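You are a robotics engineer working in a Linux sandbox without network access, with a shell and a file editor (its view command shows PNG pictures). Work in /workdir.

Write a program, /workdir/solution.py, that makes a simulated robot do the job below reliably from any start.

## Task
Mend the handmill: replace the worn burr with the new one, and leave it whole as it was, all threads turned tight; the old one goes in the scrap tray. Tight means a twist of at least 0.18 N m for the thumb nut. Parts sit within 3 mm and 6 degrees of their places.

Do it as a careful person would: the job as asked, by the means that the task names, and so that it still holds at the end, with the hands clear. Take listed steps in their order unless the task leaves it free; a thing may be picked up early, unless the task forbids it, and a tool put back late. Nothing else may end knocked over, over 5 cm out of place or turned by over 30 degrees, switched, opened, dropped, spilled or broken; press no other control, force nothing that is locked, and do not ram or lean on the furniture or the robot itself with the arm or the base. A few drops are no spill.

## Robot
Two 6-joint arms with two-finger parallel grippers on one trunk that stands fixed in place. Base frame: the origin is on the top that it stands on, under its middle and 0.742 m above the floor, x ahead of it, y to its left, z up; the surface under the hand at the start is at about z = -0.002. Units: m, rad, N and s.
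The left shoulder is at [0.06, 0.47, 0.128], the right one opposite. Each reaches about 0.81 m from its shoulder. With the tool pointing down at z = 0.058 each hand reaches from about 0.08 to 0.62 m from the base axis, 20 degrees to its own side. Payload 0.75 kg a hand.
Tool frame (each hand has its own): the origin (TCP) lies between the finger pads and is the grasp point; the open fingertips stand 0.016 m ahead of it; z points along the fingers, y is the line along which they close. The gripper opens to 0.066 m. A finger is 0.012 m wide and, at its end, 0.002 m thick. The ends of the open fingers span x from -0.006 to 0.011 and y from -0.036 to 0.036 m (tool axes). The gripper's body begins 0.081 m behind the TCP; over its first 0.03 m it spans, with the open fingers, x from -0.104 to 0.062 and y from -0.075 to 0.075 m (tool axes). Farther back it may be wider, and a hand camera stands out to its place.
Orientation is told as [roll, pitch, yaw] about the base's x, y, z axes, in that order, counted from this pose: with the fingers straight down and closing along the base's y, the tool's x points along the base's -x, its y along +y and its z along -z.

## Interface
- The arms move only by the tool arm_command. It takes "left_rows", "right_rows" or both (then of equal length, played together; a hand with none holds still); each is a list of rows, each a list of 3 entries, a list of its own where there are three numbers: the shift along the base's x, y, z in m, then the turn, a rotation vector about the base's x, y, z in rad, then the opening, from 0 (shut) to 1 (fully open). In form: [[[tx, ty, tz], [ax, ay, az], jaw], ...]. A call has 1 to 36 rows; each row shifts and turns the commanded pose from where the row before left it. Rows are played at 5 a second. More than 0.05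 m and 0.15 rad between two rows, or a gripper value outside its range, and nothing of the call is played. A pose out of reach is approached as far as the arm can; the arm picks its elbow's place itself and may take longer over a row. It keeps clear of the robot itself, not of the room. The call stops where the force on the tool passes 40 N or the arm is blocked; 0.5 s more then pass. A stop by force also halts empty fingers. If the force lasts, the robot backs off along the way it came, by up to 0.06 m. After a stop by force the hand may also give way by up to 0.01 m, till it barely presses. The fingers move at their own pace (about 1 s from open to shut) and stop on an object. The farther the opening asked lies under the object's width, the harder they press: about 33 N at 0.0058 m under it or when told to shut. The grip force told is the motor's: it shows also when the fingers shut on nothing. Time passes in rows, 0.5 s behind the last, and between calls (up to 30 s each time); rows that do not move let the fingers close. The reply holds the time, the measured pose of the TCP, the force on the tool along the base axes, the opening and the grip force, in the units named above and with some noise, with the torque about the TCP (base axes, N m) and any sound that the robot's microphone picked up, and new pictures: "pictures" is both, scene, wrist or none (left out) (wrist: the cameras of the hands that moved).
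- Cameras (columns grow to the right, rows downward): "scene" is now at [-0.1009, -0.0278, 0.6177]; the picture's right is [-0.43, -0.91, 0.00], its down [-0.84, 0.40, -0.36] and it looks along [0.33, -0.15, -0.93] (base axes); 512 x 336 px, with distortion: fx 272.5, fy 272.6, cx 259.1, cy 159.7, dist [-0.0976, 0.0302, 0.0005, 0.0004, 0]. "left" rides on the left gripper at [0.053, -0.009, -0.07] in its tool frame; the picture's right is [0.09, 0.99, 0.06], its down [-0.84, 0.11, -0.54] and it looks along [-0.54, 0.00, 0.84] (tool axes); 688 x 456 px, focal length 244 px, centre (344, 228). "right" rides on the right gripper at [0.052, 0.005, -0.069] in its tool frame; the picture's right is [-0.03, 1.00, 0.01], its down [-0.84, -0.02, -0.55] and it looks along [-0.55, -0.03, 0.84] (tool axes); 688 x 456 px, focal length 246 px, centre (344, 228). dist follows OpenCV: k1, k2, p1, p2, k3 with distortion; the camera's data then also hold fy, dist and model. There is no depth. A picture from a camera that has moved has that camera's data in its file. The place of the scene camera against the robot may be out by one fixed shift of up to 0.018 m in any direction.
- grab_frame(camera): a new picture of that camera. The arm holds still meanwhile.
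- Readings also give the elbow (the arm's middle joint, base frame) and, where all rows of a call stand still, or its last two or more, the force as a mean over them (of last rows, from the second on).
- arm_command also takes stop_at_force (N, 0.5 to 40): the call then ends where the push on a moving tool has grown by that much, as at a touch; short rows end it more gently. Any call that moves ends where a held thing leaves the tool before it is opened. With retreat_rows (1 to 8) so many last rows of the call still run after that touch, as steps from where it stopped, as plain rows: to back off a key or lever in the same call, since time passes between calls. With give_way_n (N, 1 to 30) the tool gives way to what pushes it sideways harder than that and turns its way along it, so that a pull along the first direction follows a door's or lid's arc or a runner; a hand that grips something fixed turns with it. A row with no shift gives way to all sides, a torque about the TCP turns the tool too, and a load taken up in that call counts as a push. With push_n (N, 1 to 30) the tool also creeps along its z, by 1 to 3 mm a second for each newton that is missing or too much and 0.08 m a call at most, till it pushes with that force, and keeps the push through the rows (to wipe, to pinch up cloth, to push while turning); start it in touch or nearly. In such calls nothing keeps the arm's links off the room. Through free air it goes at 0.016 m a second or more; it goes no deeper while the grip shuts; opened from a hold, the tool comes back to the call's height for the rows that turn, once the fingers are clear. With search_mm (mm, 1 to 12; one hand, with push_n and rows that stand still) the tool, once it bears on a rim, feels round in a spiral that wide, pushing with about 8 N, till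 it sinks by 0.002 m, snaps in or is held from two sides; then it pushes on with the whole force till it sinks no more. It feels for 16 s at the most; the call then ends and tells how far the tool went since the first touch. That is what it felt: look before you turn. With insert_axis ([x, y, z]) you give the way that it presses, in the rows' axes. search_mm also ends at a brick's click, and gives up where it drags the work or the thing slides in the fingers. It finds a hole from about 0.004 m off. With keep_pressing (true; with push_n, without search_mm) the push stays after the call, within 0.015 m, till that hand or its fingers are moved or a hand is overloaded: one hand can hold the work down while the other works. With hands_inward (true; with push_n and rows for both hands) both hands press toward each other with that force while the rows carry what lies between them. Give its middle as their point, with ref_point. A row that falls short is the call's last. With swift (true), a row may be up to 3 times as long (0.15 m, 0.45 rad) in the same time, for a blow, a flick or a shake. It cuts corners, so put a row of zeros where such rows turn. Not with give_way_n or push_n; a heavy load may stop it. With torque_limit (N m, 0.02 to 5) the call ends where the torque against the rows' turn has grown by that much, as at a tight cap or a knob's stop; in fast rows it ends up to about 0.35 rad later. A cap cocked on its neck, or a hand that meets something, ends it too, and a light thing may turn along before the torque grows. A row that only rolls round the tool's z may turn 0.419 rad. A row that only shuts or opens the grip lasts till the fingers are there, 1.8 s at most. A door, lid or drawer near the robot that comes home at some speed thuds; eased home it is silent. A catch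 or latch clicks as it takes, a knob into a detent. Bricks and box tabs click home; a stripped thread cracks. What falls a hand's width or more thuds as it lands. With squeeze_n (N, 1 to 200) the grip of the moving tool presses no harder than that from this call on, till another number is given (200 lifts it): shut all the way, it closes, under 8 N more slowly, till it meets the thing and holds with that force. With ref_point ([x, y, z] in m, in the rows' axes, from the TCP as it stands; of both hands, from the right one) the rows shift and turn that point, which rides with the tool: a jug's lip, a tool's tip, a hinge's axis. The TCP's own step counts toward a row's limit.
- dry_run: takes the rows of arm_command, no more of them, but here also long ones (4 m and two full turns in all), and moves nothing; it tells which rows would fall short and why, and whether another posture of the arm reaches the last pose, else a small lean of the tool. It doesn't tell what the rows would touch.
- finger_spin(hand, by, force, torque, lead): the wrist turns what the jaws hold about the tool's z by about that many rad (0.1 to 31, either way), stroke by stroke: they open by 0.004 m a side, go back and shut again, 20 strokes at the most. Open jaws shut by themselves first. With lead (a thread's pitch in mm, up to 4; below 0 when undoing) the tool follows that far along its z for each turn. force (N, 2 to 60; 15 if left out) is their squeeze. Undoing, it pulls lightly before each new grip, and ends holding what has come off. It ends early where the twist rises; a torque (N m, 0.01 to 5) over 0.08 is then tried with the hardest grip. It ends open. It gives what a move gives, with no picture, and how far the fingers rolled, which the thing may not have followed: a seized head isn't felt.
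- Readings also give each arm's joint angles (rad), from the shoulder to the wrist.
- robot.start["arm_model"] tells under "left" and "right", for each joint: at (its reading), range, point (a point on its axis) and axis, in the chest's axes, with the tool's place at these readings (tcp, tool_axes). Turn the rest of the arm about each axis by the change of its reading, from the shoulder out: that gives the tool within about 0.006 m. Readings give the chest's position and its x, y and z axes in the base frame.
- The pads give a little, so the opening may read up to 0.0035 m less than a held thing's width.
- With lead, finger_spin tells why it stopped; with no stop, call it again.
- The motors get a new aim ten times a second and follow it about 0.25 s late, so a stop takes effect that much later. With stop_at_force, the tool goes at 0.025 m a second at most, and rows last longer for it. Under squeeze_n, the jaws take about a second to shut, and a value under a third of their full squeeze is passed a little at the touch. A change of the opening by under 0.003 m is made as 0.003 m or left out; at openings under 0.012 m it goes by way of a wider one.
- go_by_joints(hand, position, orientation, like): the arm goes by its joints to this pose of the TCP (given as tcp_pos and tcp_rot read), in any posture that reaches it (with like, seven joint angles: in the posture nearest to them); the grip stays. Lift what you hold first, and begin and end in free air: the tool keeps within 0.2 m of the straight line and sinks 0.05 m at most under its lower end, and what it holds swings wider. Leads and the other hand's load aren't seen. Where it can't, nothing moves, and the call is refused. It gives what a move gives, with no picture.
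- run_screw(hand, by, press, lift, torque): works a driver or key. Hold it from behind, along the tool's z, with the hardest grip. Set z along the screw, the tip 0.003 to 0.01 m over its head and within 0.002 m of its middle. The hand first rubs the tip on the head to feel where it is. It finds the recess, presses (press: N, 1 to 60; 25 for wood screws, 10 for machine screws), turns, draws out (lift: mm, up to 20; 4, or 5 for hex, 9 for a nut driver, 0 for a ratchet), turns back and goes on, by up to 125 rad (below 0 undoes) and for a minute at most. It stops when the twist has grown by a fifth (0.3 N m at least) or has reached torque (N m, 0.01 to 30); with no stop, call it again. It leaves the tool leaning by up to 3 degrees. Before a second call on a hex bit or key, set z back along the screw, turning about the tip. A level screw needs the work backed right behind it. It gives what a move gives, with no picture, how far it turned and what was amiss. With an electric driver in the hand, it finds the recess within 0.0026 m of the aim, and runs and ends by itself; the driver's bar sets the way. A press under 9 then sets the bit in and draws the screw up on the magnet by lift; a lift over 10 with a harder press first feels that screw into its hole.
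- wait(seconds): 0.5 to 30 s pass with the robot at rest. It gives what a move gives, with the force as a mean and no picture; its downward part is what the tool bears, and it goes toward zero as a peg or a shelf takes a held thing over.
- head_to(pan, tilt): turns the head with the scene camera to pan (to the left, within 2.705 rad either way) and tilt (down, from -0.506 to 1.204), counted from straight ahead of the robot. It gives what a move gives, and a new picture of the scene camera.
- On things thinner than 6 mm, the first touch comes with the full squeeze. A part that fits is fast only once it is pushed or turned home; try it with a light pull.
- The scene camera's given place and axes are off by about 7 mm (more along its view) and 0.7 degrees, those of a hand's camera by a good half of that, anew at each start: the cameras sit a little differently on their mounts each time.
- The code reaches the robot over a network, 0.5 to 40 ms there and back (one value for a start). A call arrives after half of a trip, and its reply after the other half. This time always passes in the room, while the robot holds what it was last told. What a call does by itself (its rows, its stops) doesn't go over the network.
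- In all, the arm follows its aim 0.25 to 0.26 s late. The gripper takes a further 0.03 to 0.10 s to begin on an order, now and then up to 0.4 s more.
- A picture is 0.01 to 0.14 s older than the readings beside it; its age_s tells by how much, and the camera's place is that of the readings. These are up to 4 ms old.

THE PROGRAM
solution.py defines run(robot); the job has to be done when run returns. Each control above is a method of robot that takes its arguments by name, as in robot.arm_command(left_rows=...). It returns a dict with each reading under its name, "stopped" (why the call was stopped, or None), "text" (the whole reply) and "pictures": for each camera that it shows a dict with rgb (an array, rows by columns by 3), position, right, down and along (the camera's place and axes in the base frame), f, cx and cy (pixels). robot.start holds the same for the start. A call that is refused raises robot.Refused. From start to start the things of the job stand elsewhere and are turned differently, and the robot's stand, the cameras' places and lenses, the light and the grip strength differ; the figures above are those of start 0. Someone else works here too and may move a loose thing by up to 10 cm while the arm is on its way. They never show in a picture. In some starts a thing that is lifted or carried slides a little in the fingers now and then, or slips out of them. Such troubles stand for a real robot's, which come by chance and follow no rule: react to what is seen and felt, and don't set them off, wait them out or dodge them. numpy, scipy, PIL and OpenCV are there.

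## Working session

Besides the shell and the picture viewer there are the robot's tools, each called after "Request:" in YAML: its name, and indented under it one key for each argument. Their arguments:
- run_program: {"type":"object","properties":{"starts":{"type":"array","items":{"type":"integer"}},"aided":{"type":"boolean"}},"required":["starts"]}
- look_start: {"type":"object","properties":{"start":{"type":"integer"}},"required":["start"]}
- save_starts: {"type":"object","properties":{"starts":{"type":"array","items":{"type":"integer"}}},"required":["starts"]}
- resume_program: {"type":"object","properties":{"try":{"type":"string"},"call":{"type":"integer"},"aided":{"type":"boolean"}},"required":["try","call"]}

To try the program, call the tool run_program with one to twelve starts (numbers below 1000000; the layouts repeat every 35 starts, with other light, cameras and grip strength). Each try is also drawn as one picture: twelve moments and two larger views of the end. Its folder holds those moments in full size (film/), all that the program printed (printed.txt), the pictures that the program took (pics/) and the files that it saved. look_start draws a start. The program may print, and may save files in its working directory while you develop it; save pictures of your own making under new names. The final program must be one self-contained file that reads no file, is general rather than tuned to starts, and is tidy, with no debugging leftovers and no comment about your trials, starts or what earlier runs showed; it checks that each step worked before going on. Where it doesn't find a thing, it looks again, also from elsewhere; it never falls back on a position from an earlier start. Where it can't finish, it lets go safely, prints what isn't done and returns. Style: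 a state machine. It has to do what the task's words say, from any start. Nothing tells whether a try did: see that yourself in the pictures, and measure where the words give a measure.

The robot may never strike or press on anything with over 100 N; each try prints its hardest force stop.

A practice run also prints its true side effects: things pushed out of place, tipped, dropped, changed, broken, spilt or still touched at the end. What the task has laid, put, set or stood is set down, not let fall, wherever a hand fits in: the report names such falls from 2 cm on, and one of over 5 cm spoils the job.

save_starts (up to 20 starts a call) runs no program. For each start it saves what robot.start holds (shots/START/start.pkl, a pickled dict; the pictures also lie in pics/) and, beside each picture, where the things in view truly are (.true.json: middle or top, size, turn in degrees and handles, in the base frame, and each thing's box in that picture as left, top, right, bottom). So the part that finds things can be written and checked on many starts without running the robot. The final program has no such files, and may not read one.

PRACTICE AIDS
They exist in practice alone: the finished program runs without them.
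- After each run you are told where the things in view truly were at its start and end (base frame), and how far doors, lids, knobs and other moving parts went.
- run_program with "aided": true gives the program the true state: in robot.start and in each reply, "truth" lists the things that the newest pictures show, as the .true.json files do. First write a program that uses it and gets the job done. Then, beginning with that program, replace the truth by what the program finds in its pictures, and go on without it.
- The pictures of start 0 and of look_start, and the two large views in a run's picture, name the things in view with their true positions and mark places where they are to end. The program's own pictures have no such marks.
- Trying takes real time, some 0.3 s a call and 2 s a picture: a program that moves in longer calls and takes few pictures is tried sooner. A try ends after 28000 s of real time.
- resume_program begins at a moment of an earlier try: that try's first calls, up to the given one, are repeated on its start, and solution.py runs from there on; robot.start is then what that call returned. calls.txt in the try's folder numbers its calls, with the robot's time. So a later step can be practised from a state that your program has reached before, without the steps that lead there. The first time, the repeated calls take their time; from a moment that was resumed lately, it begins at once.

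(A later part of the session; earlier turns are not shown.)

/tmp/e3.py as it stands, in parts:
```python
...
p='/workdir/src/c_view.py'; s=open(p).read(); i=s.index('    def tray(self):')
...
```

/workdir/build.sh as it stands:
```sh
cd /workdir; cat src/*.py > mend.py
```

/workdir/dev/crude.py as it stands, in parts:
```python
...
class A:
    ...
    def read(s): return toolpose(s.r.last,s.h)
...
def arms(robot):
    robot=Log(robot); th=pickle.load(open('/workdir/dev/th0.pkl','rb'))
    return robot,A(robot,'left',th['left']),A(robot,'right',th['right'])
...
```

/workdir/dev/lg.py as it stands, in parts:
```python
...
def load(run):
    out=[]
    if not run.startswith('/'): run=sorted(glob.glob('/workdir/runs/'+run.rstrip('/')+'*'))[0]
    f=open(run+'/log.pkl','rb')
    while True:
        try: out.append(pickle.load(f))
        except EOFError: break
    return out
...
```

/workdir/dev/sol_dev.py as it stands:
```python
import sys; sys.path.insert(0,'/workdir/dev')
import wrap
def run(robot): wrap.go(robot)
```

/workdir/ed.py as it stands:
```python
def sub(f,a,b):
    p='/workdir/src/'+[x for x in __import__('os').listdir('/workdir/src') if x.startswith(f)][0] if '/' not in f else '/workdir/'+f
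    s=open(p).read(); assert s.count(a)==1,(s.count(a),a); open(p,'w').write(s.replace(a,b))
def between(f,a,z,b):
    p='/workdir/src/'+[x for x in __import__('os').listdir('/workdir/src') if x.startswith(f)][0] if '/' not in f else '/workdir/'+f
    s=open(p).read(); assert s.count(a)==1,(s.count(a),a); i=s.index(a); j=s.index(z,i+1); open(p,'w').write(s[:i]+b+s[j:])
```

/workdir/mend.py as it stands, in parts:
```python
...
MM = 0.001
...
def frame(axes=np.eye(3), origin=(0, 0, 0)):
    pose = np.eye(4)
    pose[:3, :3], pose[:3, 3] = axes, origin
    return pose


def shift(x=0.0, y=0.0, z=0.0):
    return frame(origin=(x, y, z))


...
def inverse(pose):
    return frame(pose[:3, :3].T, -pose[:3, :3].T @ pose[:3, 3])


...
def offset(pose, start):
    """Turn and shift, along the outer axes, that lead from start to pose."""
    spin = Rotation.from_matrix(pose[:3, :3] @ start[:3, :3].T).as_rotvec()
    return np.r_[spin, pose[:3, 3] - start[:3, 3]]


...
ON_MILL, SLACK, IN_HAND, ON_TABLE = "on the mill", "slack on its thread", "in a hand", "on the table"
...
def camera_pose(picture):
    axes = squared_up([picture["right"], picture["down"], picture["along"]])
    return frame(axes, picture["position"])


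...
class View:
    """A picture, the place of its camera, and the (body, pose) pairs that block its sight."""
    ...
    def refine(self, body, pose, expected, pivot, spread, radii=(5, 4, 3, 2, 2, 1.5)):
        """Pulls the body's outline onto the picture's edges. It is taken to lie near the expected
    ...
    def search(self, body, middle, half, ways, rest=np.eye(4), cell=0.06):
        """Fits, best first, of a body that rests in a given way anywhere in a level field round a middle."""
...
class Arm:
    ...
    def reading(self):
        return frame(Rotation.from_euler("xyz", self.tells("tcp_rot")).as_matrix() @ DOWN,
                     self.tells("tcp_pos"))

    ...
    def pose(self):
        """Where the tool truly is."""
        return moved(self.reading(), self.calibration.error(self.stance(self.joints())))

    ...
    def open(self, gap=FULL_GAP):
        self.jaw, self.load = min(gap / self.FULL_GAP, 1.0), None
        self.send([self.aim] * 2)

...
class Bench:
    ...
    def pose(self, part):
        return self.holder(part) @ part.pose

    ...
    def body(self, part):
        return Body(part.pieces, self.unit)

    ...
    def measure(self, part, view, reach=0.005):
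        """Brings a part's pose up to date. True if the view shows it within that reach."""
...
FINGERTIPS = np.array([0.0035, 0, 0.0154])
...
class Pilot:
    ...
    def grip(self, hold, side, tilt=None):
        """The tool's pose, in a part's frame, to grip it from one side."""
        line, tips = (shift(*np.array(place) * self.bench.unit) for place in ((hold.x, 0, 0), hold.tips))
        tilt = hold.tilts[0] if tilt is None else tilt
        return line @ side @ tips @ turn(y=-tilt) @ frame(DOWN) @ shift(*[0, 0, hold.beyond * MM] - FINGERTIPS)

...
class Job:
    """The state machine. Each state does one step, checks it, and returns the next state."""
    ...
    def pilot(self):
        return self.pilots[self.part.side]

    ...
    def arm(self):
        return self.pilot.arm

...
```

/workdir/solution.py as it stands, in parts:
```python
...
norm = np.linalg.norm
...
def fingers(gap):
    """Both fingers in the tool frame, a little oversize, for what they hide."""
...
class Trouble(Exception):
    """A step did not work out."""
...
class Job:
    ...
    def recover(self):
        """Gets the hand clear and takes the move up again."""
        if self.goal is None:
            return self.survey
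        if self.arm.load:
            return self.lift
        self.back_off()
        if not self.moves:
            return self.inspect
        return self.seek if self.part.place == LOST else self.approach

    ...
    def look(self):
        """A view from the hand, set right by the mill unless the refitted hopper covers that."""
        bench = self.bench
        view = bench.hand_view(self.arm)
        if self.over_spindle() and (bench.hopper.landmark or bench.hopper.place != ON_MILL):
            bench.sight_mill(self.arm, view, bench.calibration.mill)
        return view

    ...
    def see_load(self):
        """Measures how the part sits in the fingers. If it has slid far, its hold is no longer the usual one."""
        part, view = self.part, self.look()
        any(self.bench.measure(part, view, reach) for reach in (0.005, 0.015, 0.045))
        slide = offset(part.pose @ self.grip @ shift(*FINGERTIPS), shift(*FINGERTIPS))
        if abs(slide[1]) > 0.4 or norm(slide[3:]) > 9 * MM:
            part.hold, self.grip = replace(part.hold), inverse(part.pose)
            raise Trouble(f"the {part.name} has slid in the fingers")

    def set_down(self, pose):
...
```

View /tmp/a.png

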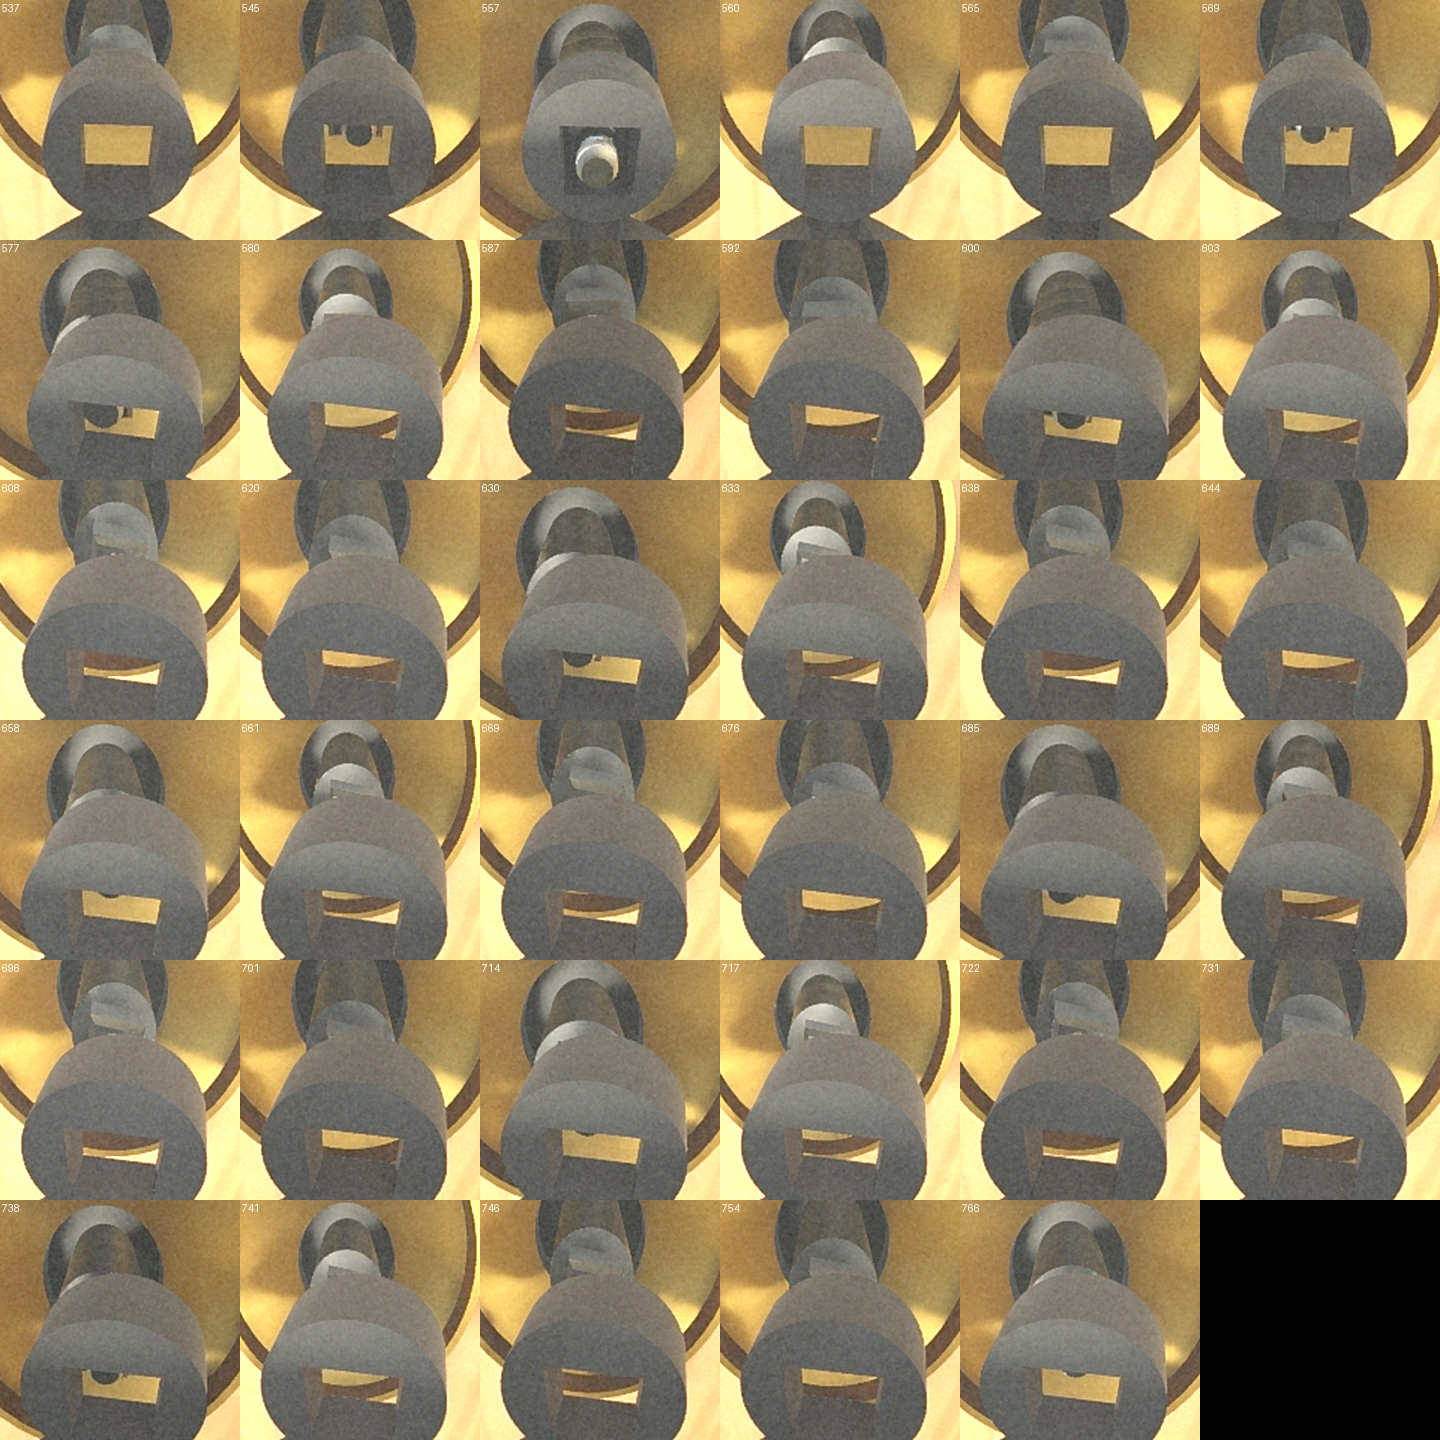

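Request:
save_starts:
  starts: [774]

```text
shots/774: start.pkl, pics/000_scene.true.json, pics/000_right.true.json, pics/000_left.true.json
```

```bash
cd /workdir && cat runs/072_start774/pics/577_left.json; cat > /tmp/r1.py <<'E'
import sys; sys.path.insert(0,'/workdir')
from mend import *
import pickle, json, os
from PIL import Image
np.set_printoptions(precision=1,suppress=True,linewidth=190)
class R: start=pickle.load(open('shots/774/start.pkl','rb')); Refused=KeyError
job=Job(R); b=job.bench; arm=b.arms['left']; p=b.crank
mount=inverse(arm.reading())@camera_pose(R.start['pictures']['left'])
b.calibration.unit=0.132/0.131*MM*1.02
job.part=p; job.grip=job.pilot.grip(p.hold,frame()); p.place=IN_HAND; p.pose=inverse(job.grip); arm.load=p; p.side='left'
arm.gap=lambda: 0.013
d='runs/072_start774/pics/'
for f in sorted(os.listdir(d)):
    if f.endswith('left.png') and 530<=int(f[:3])<=690:
        P=json.load(open(d+f[:-3]+'json')); P['rgb']=np.array(Image.open(d+f).convert('RGB'))
        rd=camera_pose(P)@inverse(mount); arm.reading=arm.pose=lambda: rd
        v=View(P,rd@arm.camera); out=[]
        for reach in (0.005,0.015,0.045):
            ok=b.measure(p,v,reach); out.append(bool(ok))
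            if ok: break
        q=v.refine(b.body(p),b.pose(p),b.pose(p),b.pose(p),[1e-4]*6,(1.5,)).quality
        print(f[:3],out,round(q,2),p.pose[:3,3]*1e3,'slide',offset(p.pose@job.grip@shift(*FINGERTIPS),shift(*FINGERTIPS))*1e3,'tcp',rd[:3,3]*1e3)
E
python3 /tmp/r1.py
```

```text
{"position": [0.1541, -0.0063, 0.246], "right": [0.9969, -0.0687, 0.0385], "down": [-0.0752, -0.687, 0.7228], "along": [-0.0232, -0.7234, -0.69], "f": 212.2, "cx": 344.0, "cy": 228.0, "age_s": 0.052}530 [True] 0.83 [31.   0.3 11. ] slide [-0.7  2.2  8.6  0.7  0.1  3.2] tcp [133.6 143.   54.5]
537 [True] 0.67 [31.   0.3 11. ] slide [-1.9  2.2  9.8  0.8  0.1  3.2] tcp [144.1 -61.  214.4]
545 [True] 0.66 [31.1  0.4 10.8] slide [-3.3  4.3  9.6  0.8  0.1  3.1] tcp [144.3 -61.3 202.5]
557 [True] 0.77 [31.2  0.3 10.2] slide [-5.  18.9  8.4  1.   0.1  2.8] tcp [145.1 -61.8 183. ]
560 [True] 0.73 [31.   0.3 10.6] slide [-5.7 12.8  8.5  0.8  0.1  3.1] tcp [144.3 -61.  217.9]
565 [True] 0.69 [31.   0.3 10.8] slide [-4.1 11.1  9.   0.8  0.1  3.2] tcp [145.2 -61.9 213.9]
569 [True] 0.67 [31.   0.3 10.8] slide [-4.9 10.8  9.3  0.8  0.1  3.2] tcp [145.5 -60.4 205.5]
577 [False, False, False] 0.16 [31.   0.3 10.8] slide [-4.9 10.8  9.3  0.8  0.1  3.2] tcp [147.5 -61.  184.6]
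580 [False, False, False] 0.14 [31.   0.3 10.8] slide [-4.9 10.8  9.3  0.8  0.1  3.2] tcp [146.7 -57.5 224. ]
587 [False, False, False] 0.12 [31.   0.3 10.8] slide [-4.9 10.8  9.3  0.8  0.1  3.2] tcp [144.8 -61.  214.2]
592 [False, False, False] 0.08 [31.   0.3 10.8] slide [-4.9 10.8  9.3  0.8  0.1  3.2] tcp [144.7 -60.6 205.2]
600 [False, False, False] 0.09 [31.   0.3 10.8] slide [-4.9 10.8  9.3  0.8  0.1  3.2] tcp [146.4 -59.4 187.2]
603 [False, False, False] 0.11 [31.   0.3 10.8] slide [-4.9 10.8  9.3  0.8  0.1  3.2] tcp [145.3 -56.2 220. ]
608 [False, False, False] 0.07 [31.   0.3 10.8] slide [-4.9 10.8  9.3  0.8  0.1  3.2] tcp [143.9 -61.6 213.2]
620 [False, False, False] 0.08 [31.   0.3 10.8] slide [-4.9 10.8  9.3  0.8  0.1  3.2] tcp [144.8 -61.3 203.7]
630 [False, False, False] 0.09 [31.   0.3 10.8] slide [-4.9 10.8  9.3  0.8  0.1  3.2] tcp [149.  -60.9 185. ]
633 [False, False, False] 0.11 [31.   0.3 10.8] slide [-4.9 10.8  9.3  0.8  0.1  3.2] tcp [149.1 -58.8 223.3]
638 [False, False, False] 0.1 [31.   0.3 10.8] slide [-4.9 10.8  9.3  0.8  0.1  3.2] tcp [145.8 -60.7 214.3]
644 [False, False, False] 0.07 [31.   0.3 10.8] slide [-4.9 10.8  9.3  0.8  0.1  3.2] tcp [145.1 -60.3 204.5]
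658 [False, False, False] 0.1 [31.   0.3 10.8] slide [-4.9 10.8  9.3  0.8  0.1  3.2] tcp [146.1 -60.2 190.6]
661 [False, False, False] 0.1 [31.   0.3 10.8] slide [-4.9 10.8  9.3  0.8  0.1  3.2] tcp [145.5 -57.9 224.9]
669 [False, False, False] 0.08 [31.   0.3 10.8] slide [-4.9 10.8  9.3  0.8  0.1  3.2] tcp [144.9 -60.3 214.1]
676 [False, False, False] 0.09 [31.   0.3 10.8] slide [-4.9 10.8  9.3  0.8  0.1  3.2] tcp [144. -60. 203.]
685 [False, False, False] 0.11 [31.   0.3 10.8] slide [-4.9 10.8  9.3  0.8  0.1  3.2] tcp [147.8 -60.  188.1]
689 [False, False, False] 0.12 [31.   0.3 10.8] slide [-4.9 10.8  9.3  0.8  0.1  3.2] tcp [147.5 -57.9 222.5]
```

```bash
cd /workdir; python3 - <<'E'
import glob,re
tot=0
for f in sorted(glob.glob('runs/0[4-7]*/trace.txt')):
    L=open(f).read().split('\n')
    for i,l in enumerate(L):
        if ' slide ' in l:
            tot+=1
            m=re.search(r'q(\d\.\d+)',L[i-1])
            if m and float(m[1])<0.5: print(f[5:18],L[i-1][:150])
print(tot)
for f in sorted(glob.glob('runs/0[5-7]*/trace.txt')):
    L=open(f).read().split('\n')
    for i,l in enumerate(L):
        if 'EASE' in l:
            j=max([k for k in range(i) if 'ALIGN' in L[k]] or [0])
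            b=[x for x in L[max(j-4,0):j] if 'push' in x][-1:]
            a=[x for x in L[i:i+12] if 'push' in x or 'RECOVER' in x][:1]
            c=[x for x in L[i:i+12] if 'crank on the mill' in x][:1]
            print(f[5:18],[x[x.find('push'):] for x in b],i-j-1,[x[x.find('F ['):][:40] if 'push' in x else 'RECOVER' for x in a],[re.findall(r'\] (\[.*\] r\[.*?\])',x) for x in c])
E
```

```text
1145
052_start119/ [] 1 ['F [ 0.2 -0.9 -1.7] h 159.2'] [['[-1.1 -0.1  4.9] r[-0.5 14.5  2. ]']]
052_start119/ [] 3 ['F [ 0.2 -0.9 -1.7] h 159.2'] [['[-1.1 -0.1  4.9] r[-0.5 14.5  2. ]']]
052_start119/ ['push [-5.3  0.2  7.5  0.3 -0.9  2.4] F [ 0.1 -0.6  1.5] h 163.3'] 1 ['F [ 1.3 -2.8  3.9] h 162.5'] [['[-0.2 -0.2  1.2] r[0.4 6.  2.1]']]
052_start119/ ['push [-5.3  0.2  7.5  0.3 -0.9  2.4] F [ 0.1 -0.6  1.5] h 163.3'] 3 ['F [ 1.3 -2.8  3.9] h 162.5'] [['[-0.2 -0.2  1.2] r[0.4 6.  2.1]']]
052_start119/ ['push [-2.6  2.8  5.2 -0.1 -1.4  2.1] F [-0.2 -0.4  2.2] h 163.1'] 2 ['F [-0.4  1.5 -1.3] h 162.6'] [['[-1.2  0.4  1.4] r[-0.   6.4  1.9]']]
052_start119/ ['push [-2.6  2.8  5.2 -0.1 -1.4  2.1] F [-0.2 -0.4  2.2] h 163.1'] 4 ['F [-0.4  1.5 -1.3] h 162.6'] [['[-1.2  0.4  1.4] r[-0.   6.4  1.9]']]
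052_start119/ ['push [-3.6  2.2  6.8  0.2 -1.3  2.5] F [ 0.2 -0.2  0.9] h 163.4'] 1 ['F [ 1.  -3.3  1.6] h 162.1'] [['[-1.   0.5  1.3] r[-0.   6.3  2. ]']]
052_start119/ ['push [-3.6  2.2  6.8  0.2 -1.3  2.5] F [ 0.2 -0.2  0.9] h 163.4'] 3 ['F [ 1.  -3.3  1.6] h 162.1'] [['[-1.   0.5  1.3] r[-0.   6.3  2. ]']]
052_start119/ ['push [-1.6 -2.4  3.6  1.  -1.6  5.4] F [1.2 1.  2.6] h 166.4'] 1 ['F [-0.2  1.9 -2.3] h 162.4'] [['[-1.2  0.2  1.3] r[-0.1  6.3  1.8]']]
052_start119/ ['push [-1.6 -2.4  3.6  1.  -1.6  5.4] F [1.2 1.  2.6] h 166.4'] 3 ['F [-0.2  1.9 -2.3] h 162.4'] [['[-1.2  0.2  1.3] r[-0.1  6.3  1.8]']]
052_start119/ ['push [-10.   -4.8   3.3   0.2  -0.2   3.1] F [-0.6 -1.5  1.7] h 163.9'] 1 ['F [ 1.7 -2.9  3.4] h 162.2'] [['[-0.3 -0.2  1.3] r[0.2 6.3 2. ]']]
052_start119/ ['push [-10.   -4.8   3.3   0.2  -0.2   3.1] F [-0.6 -1.5  1.7] h 163.9'] 3 ['F [ 1.7 -2.9  3.4] h 162.2'] [['[-0.3 -0.2  1.3] r[0.2 6.3 2. ]']]
052_start119/ ['push [-3.3 -0.4  4.2  0.4 -0.9  1.2] F [ 0.  -1.2  2.2] h 162.1'] 2 ['F [ 0.3  1.9 -1.9] h 162.6'] [['[-1.   0.3  1.1] r[-0.1  6.1  2. ]']]
052_start119/ ['push [-3.3 -0.4  4.2  0.4 -0.9  1.2] F [ 0.  -1.2  2.2] h 162.1'] 4 ['F [ 0.3  1.9 -1.9] h 162.6'] [['[-1.   0.3  1.1] r[-0.1  6.1  2. ]']]
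054_start119/ [] 1 ['RECOVER'] []
054_start119/ ['push [-3.2  3.   4.6  0.1 -0.5  2.1] F [ 0.5 -1.8  2.6] h 163.1'] 2 ['F [ 1.4 -4.8  2.5] h 163.5'] [['[-1.   0.2  1.1] r[0.3 6.2 1.6]']]
054_start119/ ['push [-3.2  3.   4.6  0.1 -0.5  2.1] F [ 0.5 -1.8  2.6] h 163.1'] 6 ['F [ 1.4 -4.8  2.5] h 163.5'] [['[-1.   0.2  1.1] r[0.3 6.2 1.6]']]
054_start119/ ['push [-3.2  3.   4.6  0.1 -0.5  2.1] F [ 0.5 -1.8  2.6] h 163.1'] 57 ['F [ 0.4  1.  -1.1] h 16.6'] []
054_start119/ ['push [-7.6 -2.9 -1.2  0.3 -0.5  2.9] F [ 0.1 -1.3  1.3] h 163.7'] 1 ['F [-0.9  1.7  2.3] h 163.3'] [['[-1.3  0.3  1.5] r[0.6 6.4 1.3]']]
054_start119/ ['push [-7.6 -2.9 -1.2  0.3 -0.5  2.9] F [ 0.1 -1.3  1.3] h 163.7'] 5 ['F [-0.9  1.7  2.3] h 163.3'] [['[-1.3  0.3  1.5] r[0.6 6.4 1.3]']]
054_start119/ ['push [-5.3 -0.5 -1.9 -0.8  0.2  1.6] F [-0.1  0.   2.6] h 162.4'] 2 ['F [ 1.2 -3.6  0.9] h 164.3'] [['[-1.2 -0.3  2.6] r[-1.7  7.3  2.2]']]
054_start119/ ['push [-5.3 -0.5 -1.9 -0.8  0.2  1.6] F [-0.1  0.   2.6] h 162.4'] 6 ['F [ 1.2 -3.6  0.9] h 164.3'] [['[-1.2 -0.3  2.6] r[-1.7  7.3  2.2]']]
055_start110/ [] 0 ['RECOVER'] []
055_start110/ ['push [-5.  -2.3  2.   0.1 -0.8  1.6] F [-1.2 -1.1  2.6] h 162.5'] 0 ['F [ 1.7 -3.6  4. ] h 163.1'] [['[-1.1 -0.1  1.1] r[0.1 6.3 1.4]']]
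055_start110/ ['push [-5.  -2.3  2.   0.1 -0.8  1.6] F [-1.2 -1.1  2.6] h 162.5'] 4 ['F [ 1.7 -3.6  4. ] h 163.1'] [['[-1.1 -0.1  1.1] r[0.1 6.3 1.4]']]
055_start110/ ['push [ 1.3  1.8  1.2  0.2 -0.5  3.3] F [-0.4  0.2  1.9] h 164.4'] 0 ['F [ 1.4 -4.1  4.2] h 162.7'] [['[-0.   0.2  1.2] r[-0.2  6.3  1.7]']]
055_start110/ ['push [ 1.3  1.8  1.2  0.2 -0.5  3.3] F [-0.4  0.2  1.9] h 164.4'] 4 ['F [ 1.4 -4.1  4.2] h 162.7'] [['[-0.   0.2  1.2] r[-0.2  6.3  1.7]']]
055_start110/ ['push [-9.8  2.9  4.2 -0.4 -0.1  2.8] F [ 0.5 -1.   1.7] h 163.6'] 0 ['F [ 0.8 -4.3  3.8] h 163.1'] [['[-0.3 -0.   1.1] r[0.5 6.2 1.8]']]
055_start110/ ['push [-9.8  2.9  4.2 -0.4 -0.1  2.8] F [ 0.5 -1.   1.7] h 163.6'] 4 ['F [ 0.8 -4.3  3.8] h 163.1'] [['[-0.3 -0.   1.1] r[0.5 6.2 1.8]']]
058_start163/ [] 78 ['F [-0.2 -1.3  4.2] h 0.3'] [['[-0.5 -0.   1.2] r[1.6 6.2 0.1]']]
058_start163/ [] 108 ['F [-0.1 -0.1 -0.3] h 5.4'] []
058_start163/ [] 138 ['F [ 1.6 -0.5 -0.9] h 0.4'] []
058_start163/ [] 168 ['F [ 1.4  1.1 -2.3] h 0.3'] []
058_start163/ [] 200 ['F [ 0.4 -0.4 -1.2] h 4.2'] []
058_start163/ [] 233 ['F [-0.1  0.7 -1.6] h 78.3'] []
058_start163/ [] 264 ['F [0.9 3.7 1.3] h 88.9'] []
058_start163/ [] 301 ['F [-0.3  0.7 -1.4] h 69.8'] []
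058_start163/ ['push [-1.7 -0.9  1.1  0.2 -0.9  2.7] F [0.5 0.2 1.7] h 163.7'] 2 ['F [-0.1  0.  -1.4] h 163.0'] [['[-0.7 -0.6  1.2] r[0.4 6.2 1.5]']]
058_start163/ ['push [-1.7 -0.9  1.1  0.2 -0.9  2.7] F [0.5 0.2 1.7] h 163.7'] 6 ['F [-0.1  0.  -1.4] h 163.0'] [['[-0.7 -0.6  1.2] r[0.4 6.2 1.5]']]
058_start163/ ['push [-1.7 -0.9  1.1  0.2 -0.9  2.7] F [0.5 0.2 1.7] h 163.7'] 73 ['F [ 0.6 -0.6  2.1] h 174.1'] []
058_start163/ ['push [-1.7 -0.9  1.1  0.2 -0.9  2.7] F [0.5 0.2 1.7] h 163.7'] 90 ['F [ 0.5 -1.9  5.2] h 174.1'] [['[-2.9 -0.5  2. ] r[0.4 2.7 0.3]']]
058_start163/ [] 4 ['F [ 0.1 -1.9 -0.5] h 165.1'] [['[-1.5 -1.2  3.2] r[-0.2  2.5  1.5]']]
058_start163/ [] 41 ['F [-1.2 -1.8  5.4] h 174.1'] []
058_start164/ [] 74 ['F [0.2 0.  2.4] h -0.7'] [['[-0.  -0.2  0.1] r[0.4 1.2 1.2]']]
058_start164/ [] 105 ['F [0.5 1.3 3.1] h 1.9'] []
058_start164/ [] 135 ['F [-0.3  1.9  0.2] h -0.1'] []
058_start164/ [] 166 ['F [ 2.1  1.3 -2.9] h -0.5'] []
058_start164/ [] 197 ['F [ 0.3 -0.9 -2.5] h 4.0'] []
058_start164/ [] 230 ['F [ 0.8  4.5 -0.8] h 75.4'] []
058_start164/ [] 261 ['F [ 1.4  6.  -1.7] h 89.1'] []
058_start164/ [] 298 ['F [ 0.  -1.7  0.7] h 69.4'] []
058_start164/ ['push [-3.3  1.9 -1.1 -0.1  0.3  1.3] F [ 0.9 -0.7  1. ] h 162.1'] 4 ['F [ 0.8 -4.3  1.4] h 163.2'] [['[-1.3 -0.1  1.5] r[0.  6.  2.3]']]
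058_start164/ ['push [-3.3  1.9 -1.1 -0.1  0.3  1.3] F [ 0.9 -0.7  1. ] h 162.1'] 8 ['F [ 0.8 -4.3  1.4] h 163.2'] [['[-1.3 -0.1  1.5] r[0.  6.  2.3]']]
058_start164/ ['push [-3.3  1.9 -1.1 -0.1  0.3  1.3] F [ 0.9 -0.7  1. ] h 162.1'] 79 ['F [ 0.7 -3.5  3. ] h 174.1'] []
058_start164/ ['push [-3.3  1.9 -1.1 -0.1  0.3  1.3] F [ 0.9 -0.7  1. ] h 162.1'] 96 ['F [ 1.2 -4.3 -1.8] h 174.1'] [['[-1.  0. -0.] r[-0.  -0.3  1.3]']]
058_start164/ [] 2 ['F [ 0.7 -2.7  0.6] h 161.6'] [['[-1.1 -0.1  0.3] r[0.1 0.6 1.5]']]
058_start164/ [] 38 ['F [ 0.5 -1.5  1.4] h 174.1'] []
058_start165/ [] 78 ['F [0.4 1.  4.3] h 0.4'] [['[-0.2 -0.3  0.3] r[0.3 2.5 1.1]']]
058_start165/ [] 108 ['F [ 0.5 -1.4  3.4] h 6.1'] []
058_start165/ [] 137 ['F [-1.2  0.5  1.7] h 1.2'] []
058_start165/ [] 167 ['F [ 0.2 -0.6 -3.3] h 0.3'] []
058_start165/ [] 198 ['F [-0.5 -0.1 -0.6] h 4.4'] []
058_start165/ [] 231 ['F [-0.7 -0.1 -1.7] h 76.0'] []
058_start165/ [] 262 ['F [0.1 2.2 2.7] h 88.5'] []
058_start165/ [] 299 ['F [ 0.7 -0.6 -0.6] h 70.0'] []
058_start165/ ['push [-4.8 -3.2 -0.6  0.3  0.1  1.9] F [-0.4 -0.9  1.9] h 162.9'] 3 ['F [-0.9 -1.3  1.1] h 162.8'] [['[-1.6  0.5  1. ] r[-0.3  6.4  1.6]']]
058_start165/ ['push [-4.8 -3.2 -0.6  0.3  0.1  1.9] F [-0.4 -0.9  1.9] h 162.9'] 7 ['F [-0.9 -1.3  1.1] h 162.8'] [['[-1.6  0.5  1. ] r[-0.3  6.4  1.6]']]
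058_start165/ ['push [-4.8 -3.2 -0.6  0.3  0.1  1.9] F [-0.4 -0.9  1.9] h 162.9'] 83 ['F [ 0.1 -2.   2.3] h 174.1'] []
058_start165/ ['push [-4.8 -3.2 -0.6  0.3  0.1  1.9] F [-0.4 -0.9  1.9] h 162.9'] 100 ['F [-1.5  4.9 -4.2] h 174.1'] [['[-3.5  0.1  1.6] r[0.2 2.7 0.7]']]
058_start165/ [] 4 ['F [ 0.4 -4.   4.9] h 160.7'] [['[-1.8 -0.4 -1.2] r[0.1 0.6 2.5]']]
058_start165/ [] 40 ['F [ 0.6 -2.4  0.8] h 174.1'] []
058_start166/ [] 67 ['F [ 0.5 -1.  -0.3] h 0.7'] [['[-0.6 -0.2  1.4] r[1.8 6.4 0.3]']]
058_start166/ [] 97 ['F [ 1.5 -1.1 -0.8] h 5.2'] []
058_start166/ [] 127 ['F [ 1.9 -3.  -2.6] h 1.3'] []
058_start166/ [] 157 ['F [ 0.4  1.5 -2. ] h 1.5'] []
058_start166/ [] 188 ['F [0.5 0.1 0. ] h 4.5'] []
058_start166/ [] 221 ['F [1.  1.5 0.6] h 75.2'] []
058_start166/ [] 252 ['F [-0.5  3.3  1.9] h 88.3'] []
058_start166/ [] 289 ['F [ 0.1 -0.7 -1.7] h 69.3'] []
058_start166/ ['push [-3.5 -2.3  0.6  0.1 -0.3  2.8] F [-0.5  0.4  2. ] h 163.7'] 3 ['F [ 0.4 -3.4  1.7] h 163.2'] [['[-0.3  0.1  1.2] r[0.1 6.3 1.7]']]
058_start166/ ['push [-3.5 -2.3  0.6  0.1 -0.3  2.8] F [-0.5  0.4  2. ] h 163.7'] 7 ['F [ 0.4 -3.4  1.7] h 163.2'] [['[-0.3  0.1  1.2] r[0.1 6.3 1.7]']]
058_start166/ ['push [-3.5 -2.3  0.6  0.1 -0.3  2.8] F [-0.5  0.4  2. ] h 163.7'] 84 ['F [-0.3  3.6 -0.6] h 174.1'] []
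058_start166/ ['push [-3.5 -2.3  0.6  0.1 -0.3  2.8] F [-0.5  0.4  2. ] h 163.7'] 101 ['F [ 0.4  0.8 -2.6] h 174.1'] [['[0.  0.1 0.5] r[-0.   0.4  4.1]']]
058_start166/ [] 3 ['F [-0.7 -4.   2. ] h 161.7'] [['[ 0.5 -0.2  0.1] r[-0.1  0.3  2.2]']]
058_start166/ [] 47 ['F [ 1.4 -4.6  4.1] h 174.1'] []
058_start167/ [] 74 ['F [ 0.9 -1.2  3.6] h -0.0'] [['[-0.5 -0.2  1.2] r[2.  6.3 0.2]']]
058_start167/ [] 105 ['F [-0.2 -1.5 -1.9] h 5.0'] []
058_start167/ [] 135 ['F [ 0.3 -2.9 -1.6] h 1.5'] []
058_start167/ [] 166 ['F [-2.8 -2.  -3.2] h -0.4'] []
058_start167/ [] 198 ['F [ 1.6  1.4 -1.1] h 2.9'] []
058_start167/ [] 231 ['F [ 1.3 -0.5 -1.1] h 75.9'] []
058_start167/ [] 262 ['F [-0.4 -0.7 -3.2] h 89.3'] []
058_start167/ [] 299 ['F [-0.2 -0.5 -0.5] h 69.7'] []
058_start167/ ['push [-8.  -1.6  3.  -0.2 -0.4  3.8] F [-0.2  0.9  2.1] h 164.5'] 3 ['F [ 0.2 -1.2  2.1] h 163.0'] [['[0.1 0.  1.5] r[0.4 6.2 1. ]']]
058_start167/ ['push [-8.  -1.6  3.  -0.2 -0.4  3.8] F [-0.2  0.9  2.1] h 164.5'] 7 ['F [ 0.2 -1.2  2.1] h 163.0'] [['[0.1 0.  1.5] r[0.4 6.2 1. ]']]
058_start167/ ['push [-8.  -1.6  3.  -0.2 -0.4  3.8] F [-0.2  0.9  2.1] h 164.5'] 82 ['F [ 2.7 -2.5  4.4] h 174.1'] []
058_start167/ ['push [-8.  -1.6  3.  -0.2 -0.4  3.8] F [-0.2  0.9  2.1] h 164.5'] 99 ['F [ 0.4 -3.3  3.5] h 174.1'] [['[ 3.3 -0.3  0.3] r[-0.1  2.9  0. ]']]
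058_start167/ [] 3 ['F [-0.1 -1.2  2.4] h 161.3'] [['[ 0.5 -0.1  0.3] r[-0.1  0.6  1.8]']]
058_start167/ [] 42 ['F [ 1.1 -1.9  1.3] h 174.1'] []
058_start168/ [] 115 ['F [ 0.  -3.  -0.6] h -0.1'] [['[-1.1  0.   1.5] r[-0.2  6.5 -5.9]']]
058_start168/ [] 144 ['F [ 0.4  0.3 -1.3] h 5.9'] []
058_start168/ [] 174 ['F [-0.9  3.7  2.3] h 0.4'] []
058_start168/ [] 204 ['F [ 0.6  0.5 -5.1] h -0.0'] []
058_start168/ [] 237 ['F [-1.3 -0.4 -0.6] h 3.0'] []
058_start168/ [] 270 ['F [-0.1 -1.6 -2. ] h 75.4'] []
058_start168/ [] 301 ['F [ 0.8  2.5 -1.7] h 88.6'] []
058_start168/ [] 338 ['F [-0.3 -2.9 -1.8] h 69.9'] []
058_start168/ ['push [-4.6 -1.2  3.3  0.3 -1.2  0.4] F [ 1.1 -0.4  4.4] h 161.3'] 3 ['F [-0.7  1.5  1.3] h 163.0'] [['[-1.1  0.   1.4] r[-0.2  6.4  1.8]']]
058_start168/ ['push [-4.6 -1.2  3.3  0.3 -1.2  0.4] F [ 1.1 -0.4  4.4] h 161.3'] 7 ['F [-0.7  1.5  1.3] h 163.0'] [['[-1.1  0.   1.4] r[-0.2  6.4  1.8]']]
058_start168/ ['push [-4.6 -1.2  3.3  0.3 -1.2  0.4] F [ 1.1 -0.4  4.4] h 161.3'] 92 ['F [-0.2  2.5 -0.9] h 174.1'] []
058_start168/ ['push [-4.6 -1.2  3.3  0.3 -1.2  0.4] F [ 1.1 -0.4  4.4] h 161.3'] 109 ['F [ 0.6 -3.3  6.4] h 174.1'] [['[-0.8  0.9 -0.5] r[ 0.  -0.6  0.5]']]
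058_start168/ [] 3 ['F [ 1.3 -2.7  0.3] h 161.0'] [['[-0.4  0.  -0.2] r[0.3 0.4 1.1]']]
058_start168/ [] 36 ['F [ 0.1 -2.2  2.2] h 174.1'] []
060_start761/ [] 67 ['F [ 0.5 -0.1  0. ] h 1.4'] [['[-0.6 -0.1  1.1] r[2.  6.2 0.3]']]
060_start761/ [] 97 ['F [-1.   0.2  2.7] h 6.0'] []
060_start761/ [] 127 ['F [ 1.7 -0.6 -1.1] h 1.1'] []
060_start761/ [] 157 ['F [-0.4 -0.6 -1.3] h 1.2'] []
060_start761/ [] 188 ['F [-1.4  0.5 -2.8] h 5.5'] []
060_start761/ [] 221 ['F [ 0.6  0.2 -1.2] h 75.5'] []
060_start761/ [] 252 ['F [ 0.4  5.1 -6.2] h 88.8'] []
060_start761/ [] 289 ['F [ 0.3 -1.7 -1.3] h 69.6'] []
060_start761/ ['push [-6.7 -3.9 -0.2  0.1 -1.   2. ] F [0.3 0.4 1.8] h 162.9'] 3 ['F [-0.1  1.4  3.8] h 163.3'] [['[-1.1  0.3  0.9] r[0.1 6.4 2.5]']]
060_start761/ ['push [-6.7 -3.9 -0.2  0.1 -1.   2. ] F [0.3 0.4 1.8] h 162.9'] 7 ['F [-0.1  1.4  3.8] h 163.3'] [['[-1.1  0.3  0.9] r[0.1 6.4 2.5]']]
060_start761/ ['push [-6.7 -3.9 -0.2  0.1 -1.   2. ] F [0.3 0.4 1.8] h 162.9'] 81 ['F [ 0.2  0.4 -0.1] h 174.1'] []
060_start766/ [] 78 ['F [0.2 2.2 1.6] h 0.9'] [['[-1.  -0.5  1.2] r[0.2 6.4 9.7]']]
060_start766/ [] 107 ['F [ 0.2 -1.5  0.7] h 6.8'] []
060_start766/ [] 137 ['F [ 0.5 -2.9 -1.4] h 1.5'] []
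060_start766/ [] 167 ['F [ 2.4  1.4 -4.5] h 1.4'] []
060_start766/ [] 198 ['F [ 1.4  0.9 -1.7] h 7.2'] []
060_start766/ [] 231 ['F [-1.2 -1.7 -0.5] h 76.0'] []
060_start766/ [] 272 ['F [ 0.   2.3 -1.8] h 89.1'] []
060_start766/ [] 309 ['F [-0.9  0.5 -1.3] h 69.9'] []
060_start766/ ['push [-5.1 -0.2  4.9 -0.   0.5  1. ] F [0.7 0.  1.2] h 161.9'] 3 ['F [-0.4 -0.7  1.7] h 163.2'] [['[-1.2 -0.4  1.3] r[-0.   6.3  1.9]']]
060_start766/ ['push [-5.1 -0.2  4.9 -0.   0.5  1. ] F [0.7 0.  1.2] h 161.9'] 7 ['F [-0.4 -0.7  1.7] h 163.2'] [['[-1.2 -0.4  1.3] r[-0.   6.3  1.9]']]
060_start766/ ['push [-5.1 -0.2  4.9 -0.   0.5  1. ] F [0.7 0.  1.2] h 161.9'] 74 ['F [-2.1  2.2 -0.8] h 174.1'] []
061_start761/ [] 35 ['F [ 0.  -0.4 -1.1] h 69.4'] []
061_start761/ ['push [-0.6  1.3  0.6 -0.9  0.4  1.4] F [ 0.4 -0.3  0.4] h 162.4'] 3 ['F [ 1.  -2.1  2.7] h 163.0'] [['[-1.2 -0.   0.9] r[-0.   6.3  2.2]']]
061_start761/ ['push [-0.6  1.3  0.6 -0.9  0.4  1.4] F [ 0.4 -0.3  0.4] h 162.4'] 7 ['F [ 1.  -2.1  2.7] h 163.0'] [['[-1.2 -0.   0.9] r[-0.   6.3  2.2]']]
061_start761/ ['push [-0.6  1.3  0.6 -0.9  0.4  1.4] F [ 0.4 -0.3  0.4] h 162.4'] 82 ['F [ 0.5  1.6 -3.8] h 174.1'] []
062_start766/ [] 15 ['F [-1.1  0.4 -5. ] h 1.3'] []
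062_start766/ [] 47 ['F [2.8 0.2 0.9] h 4.2'] []
062_start766/ [] 80 ['F [-0.5 -0.5 -1.6] h 74.9'] []
062_start766/ [] 111 ['F [ 0.2  2.9 -1.6] h 88.8'] []
062_start766/ [] 148 ['F [ 0.8 -1.8 -0.5] h 70.0'] []
062_start766/ ['push [-10.9  -1.5   3.1  -0.1  -0.9   3. ] F [0.3 1.2 1.7] h 163.8'] 3 ['RECOVER'] []
062_start766/ ['push [-2.7 -1.9 -1.8  0.1 -0.2  0.7] F [-1.5  0.1  2.3] h 161.6'] 3 ['F [ 0.5 -2.8  0.6] h 162.9'] [['[-0.9  0.6  1.2] r[-0.2  6.   2.1]']]
062_start766/ ['push [-2.7 -1.9 -1.8  0.1 -0.2  0.7] F [-1.5  0.1  2.3] h 161.6'] 7 ['F [ 0.5 -2.8  0.6] h 162.9'] [['[-0.9  0.6  1.2] r[-0.2  6.   2.1]']]
062_start766/ ['push [-2.7 -1.9 -1.8  0.1 -0.2  0.7] F [-1.5  0.1  2.3] h 161.6'] 80 ['F [-1.   1.7 -0.1] h 174.1'] []
069_start793/ [] 79 ['F [ 1.1 -0.6  0.7] h 0.5'] [['[-0.5 -0.2  1.2] r[1.9 6.3 0.1]']]
069_start793/ [] 109 ['F [-2.3  4.6  9.5] h 5.9'] []
069_start793/ [] 139 ['F [-1.2 -1.1 -1.4] h 1.8'] []
069_start793/ [] 169 ['F [ 0.5  1.2 -1.8] h 2.6'] []
069_start793/ [] 201 ['F [ 2.5  3.3 -4.3] h 6.1'] []
069_start793/ [] 249 ['F [-0.8 -2.2 -1.6] h 77.4'] []
069_start793/ [] 280 ['F [0.4 5.5 0. ] h 88.7'] []
069_start793/ [] 317 ['F [-0.2 -0.2 -3.2] h 69.6'] []
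069_start793/ ['push [-4.1 -1.  -0.3  0.2 -0.2  1.7] F [ 0.6 -1.3  0.5] h 162.6'] 2 ['F [ 0.6 -3.6  1. ] h 163.1'] [['[-1.1 -0.1  1.6] r[0.3 6.4 1.2]']]
069_start793/ ['push [-4.1 -1.  -0.3  0.2 -0.2  1.7] F [ 0.6 -1.3  0.5] h 162.6'] 6 ['F [ 0.6 -3.6  1. ] h 163.1'] [['[-1.1 -0.1  1.6] r[0.3 6.4 1.2]']]
069_start793/ ['push [-4.1 -1.  -0.3  0.2 -0.2  1.7] F [ 0.6 -1.3  0.5] h 162.6'] 73 ['F [ 0.  -1.  -1.4] h 174.1'] []
069_start798/ [] 114 ['F [-0.5 -0.9  2. ] h -0.1'] [['[-1.  -0.3  1.3] r[  0.3   6.3 -13.4]']]
069_start798/ [] 144 ['F [-0.3 -2.1 -2.8] h 6.6'] []
069_start798/ [] 174 ['F [-0.6 -1.2 -5.2] h 1.0'] []
069_start798/ [] 203 ['F [-1.2  1.1 -1.6] h 1.6'] []
069_start798/ [] 235 ['F [ 1.5  1.  -1.8] h 4.3'] []
069_start798/ [] 268 ['F [-0.5 -3.4 -0.9] h 76.6'] []
069_start798/ [] 299 ['F [-0.5 -0.5 -2.8] h 88.6'] []
069_start798/ [] 336 ['F [-0.1  0.9 -3.2] h 69.7'] []
069_start798/ ['push [ 0.8  5.2 -2.5 -0.4 -0.7  0.3] F [-0.1 -0.7  3.9] h 161.3'] 3 ['F [-0.7 -0.1  2.8] h 163.5'] [['[-1.5  0.1  1.3] r[-0.1  6.2  1.8]']]
069_start798/ ['push [ 0.8  5.2 -2.5 -0.4 -0.7  0.3] F [-0.1 -0.7  3.9] h 161.3'] 7 ['F [-0.7 -0.1  2.8] h 163.5'] [['[-1.5  0.1  1.3] r[-0.1  6.2  1.8]']]
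069_start798/ ['push [ 0.8  5.2 -2.5 -0.4 -0.7  0.3] F [-0.1 -0.7  3.9] h 161.3'] 98 ['F [ 0.4 -1.1 -0.8] h 174.1'] []
069_start803/ [] 73 ['F [-0.7  0.1  2.9] h -0.0'] [['[-0.3 -0.2  0.2] r[0.3 2.  1. ]']]
069_start803/ [] 103 ['F [-0.5 -0.4 -0.6] h 5.5'] []
069_start803/ [] 133 ['F [ 0.1 -1.2 -3.1] h 1.0'] []
069_start803/ [] 178 ['F [ 0.8  1.4 -4.9] h 2.3'] []
069_start803/ [] 210 ['F [ 0.9 -0.7 -3.3] h 5.0'] []
069_start803/ [] 243 ['F [-1.1 -0.3 -1.5] h 75.4'] []
069_start803/ [] 274 ['F [ 1.2  7.5 -2.1] h 89.7'] []
069_start803/ [] 311 ['F [-1.1  2.2 -3.9] h 70.0'] []
069_start803/ ['push [-5.   0.5  4.7 -0.3 -0.2  1.5] F [-0.1 -1.1  1. ] h 162.3'] 3 ['F [-0.1 -0.6  1.5] h 162.9'] [['[-1.4 -0.9  1.7] r[-0.3  6.5  1.6]']]
069_start803/ ['push [-5.   0.5  4.7 -0.3 -0.2  1.5] F [-0.1 -1.1  1. ] h 162.3'] 7 ['F [-0.1 -0.6  1.5] h 162.9'] [['[-1.4 -0.9  1.7] r[-0.3  6.5  1.6]']]
069_start803/ ['push [-5.   0.5  4.7 -0.3 -0.2  1.5] F [-0.1 -1.1  1. ] h 162.3'] 67 ['F [-1.1 -0.8 -0.6] h 174.1'] []
070_start803/ [] 29 ['F [-1.3  0.5 -2.1] h -0.1'] []
070_start803/ [] 66 ['F [ 0.9 -4.1  3. ] h 69.1'] []
070_start803/ ['push [-9.2 -2.2  2.1  0.2  0.   3.5] F [ 0.7 -0.9  1.4] h 164.2'] 4 ['F [ 0.7 -2.   2.7] h 163.0'] [['[-0.5 -0.6  1.7] r[-0.1  6.7  1.8]']]
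070_start803/ ['push [-9.2 -2.2  2.1  0.2  0.   3.5] F [ 0.7 -0.9  1.4] h 164.2'] 8 ['F [ 0.7 -2.   2.7] h 163.0'] [['[-0.5 -0.6  1.7] r[-0.1  6.7  1.8]']]
070_start803/ ['push [-9.2 -2.2  2.1  0.2  0.   3.5] F [ 0.7 -0.9  1.4] h 164.2'] 73 ['F [-0.7  3.8 -7.2] h 174.1'] []
071_start798/ [] 25 ['F [-0.3 -3.1  0.1] h 6.4'] []
071_start798/ [] 57 ['F [ 0.6 -2.2 -1.1] h 0.9'] []
071_start798/ [] 86 ['F [ 0.9 -0.2 -2.7] h 0.7'] []
071_start798/ [] 115 ['F [ 0.9  0.4 -4. ] h 1.6'] []
071_start798/ [] 148 ['F [-0.8  1.7 -0.8] h 3.3'] []
071_start798/ [] 203 ['F [ 0.8 -2.2  1.5] h 75.2'] []
071_start798/ [] 234 ['F [-1.4 -0.1 -6.6] h 89.2'] []
071_start798/ [] 284 ['F [-0.8 -1.7 -3. ] h 70.0'] []
071_start798/ ['push [ 0.6  1.8  0.2  0.2 -0.6  2.9] F [0.3 0.1 2.1] h 163.7'] 3 ['F [-0.9  2.  -3.8] h 164.9'] [['[-1.7 -0.6  2.5] r[0.1 6.8 2.2]']]
071_start798/ ['push [ 0.6  1.8  0.2  0.2 -0.6  2.9] F [0.3 0.1 2.1] h 163.7'] 7 ['F [-0.9  2.  -3.8] h 164.9'] [['[-1.7 -0.6  2.5] r[0.1 6.8 2.2]']]
071_start798/ ['push [ 0.6  1.8  0.2  0.2 -0.6  2.9] F [0.3 0.1 2.1] h 163.7'] 92 ['F [-1.   2.2 -5.4] h 174.1'] []
```

```bash
cd /workdir && python3 - <<'E'
import sys; sys.path.insert(0,'/workdir')
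from ed import *
sub('f','''        """Measures how the part sits in the fingers. If it has slid far, its hold is no longer the usual one."""
        part, view = self.part, self.look()
        any(self.bench.measure(part, view, reach) for reach in (0.005, 0.015, 0.045))
        slide = offset(part.pose @ self.grip @ shift(*FINGERTIPS), shift(*FINGERTIPS))
        if abs(slide[1]) > 0.4 or norm(slide[3:]) > 9 * MM:
            part.hold, self.grip = replace(part.hold), inverse(part.pose)
            raise Trouble(f"the {part.name} has slid in the fingers")
''','''        """Measures how the part sits in the fingers, and sees that it has not slid far."""
        part, view = self.part, self.look()
        seen = any(self.bench.measure(part, view, reach) for reach in (0.005, 0.015, 0.045))
        slide = offset(part.pose @ self.grip @ shift(*FINGERTIPS), shift(*FINGERTIPS))
        if abs(slide[1]) > 0.4 or norm(slide[3:]) > 9 * MM or not (seen or part.astray):
            self.distrust_grip()
            raise Trouble(f"the {part.name} has slid in the fingers")

    def distrust_grip(self):
        """Counts the hold as no longer the usual one, so that the part is set down and gripped anew."""
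        self.part.hold, self.grip = replace(self.part.hold), inverse(self.part.pose)
''')
sub('f','''        """Gets the hand clear and takes the move up again."""
        if self.goal is None:
            return self.survey
        if self.arm.load:
            return self.lift
''','''        """Gets the hand clear and takes the move up again, every third time with a fresh grip."""
        if self.goal is None:
            return self.survey
        if self.arm.load:
            if self.troubles % 3 == 0:
                self.distrust_grip()
            return self.lift
''')
E
sh build.sh; cp dev/sol_dev.py solution.py
```

```text
(no output)
```

Request:
run_program:
  starts: [774]
  aided: true

```text
start 774: the program ran to its end; ended at 1386 s after 803 calls; force stops 0; side effects: none; picture: runs/074_start774/film.png
truly, at the start (base frame, m): new burr middle [0.236, -0.143, 0.003], turned -72.0 degrees; runner with its shaft middle [0.15, -0.031, 0.132], turned -96.0 degrees; brass hopper middle [0.15, -0.031, 0.112], turned -96.0 degrees; crank middle [0.146, -0.073, 0.184], turned -96.0 degrees; thumb nut middle [0.15, -0.031, 0.185], turned -26.0 degrees; scrap tray top [0.243, -0.382, 0.001], turned 81.0 degrees; sealed herb jar middle [0.463, -0.328, 0.074], turned -103.0 degrees; sealed herb jar middle [0.466, -0.458, 0.074], turned -111.0 degrees; scrap tray middle [0.243, -0.382, 0.008], turned 81.0 degrees; leaflet middle [0.426, 0.259, 0.124], turned -94.0 degrees; sealed herb jar middle [0.437, -0.582, 0.074], turned -81.0 degrees
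truly, at the end (base frame, m): runner with its shaft middle [0.151, -0.03, 0.132], turned -95.0 degrees; brass hopper middle [0.15, -0.031, 0.112], turned -97.0 degrees; crank middle [0.147, -0.071, 0.186], turned -95.0 degrees; thumb nut middle [0.15, -0.031, 0.184], turned -8.0 degrees; worn burr middle [0.244, -0.383, 0.007], turned -118.0 degrees; scrap tray top [0.243, -0.382, 0.001], turned 81.0 degrees; scrap tray middle [0.243, -0.382, 0.008], turned 81.0 degrees; leaflet middle [0.426, 0.259, 0.124], turned -94.0 degrees; sealed herb jar middle [0.463, -0.328, 0.074], turned -103.0 degrees; sealed herb jar middle [0.466, -0.458, 0.074], turned -111.0 degrees; sealed herb jar middle [0.437, -0.582, 0.074], turned -81.0 degrees
Trouble: the crank does not sit on the shaft.
Trouble: the crank does not sit on the shaft.
Trouble: the crank does not sit on the shaft.
Trouble: the crank does not sit on the shaft.
Trouble: the thumb nut has not caught its thread.
Trouble: the left arm cannot reach there.
Trouble: the left arm cannot reach there.
The thumb nut took a twist of 0.35 N m.
The handmill is mended.
```

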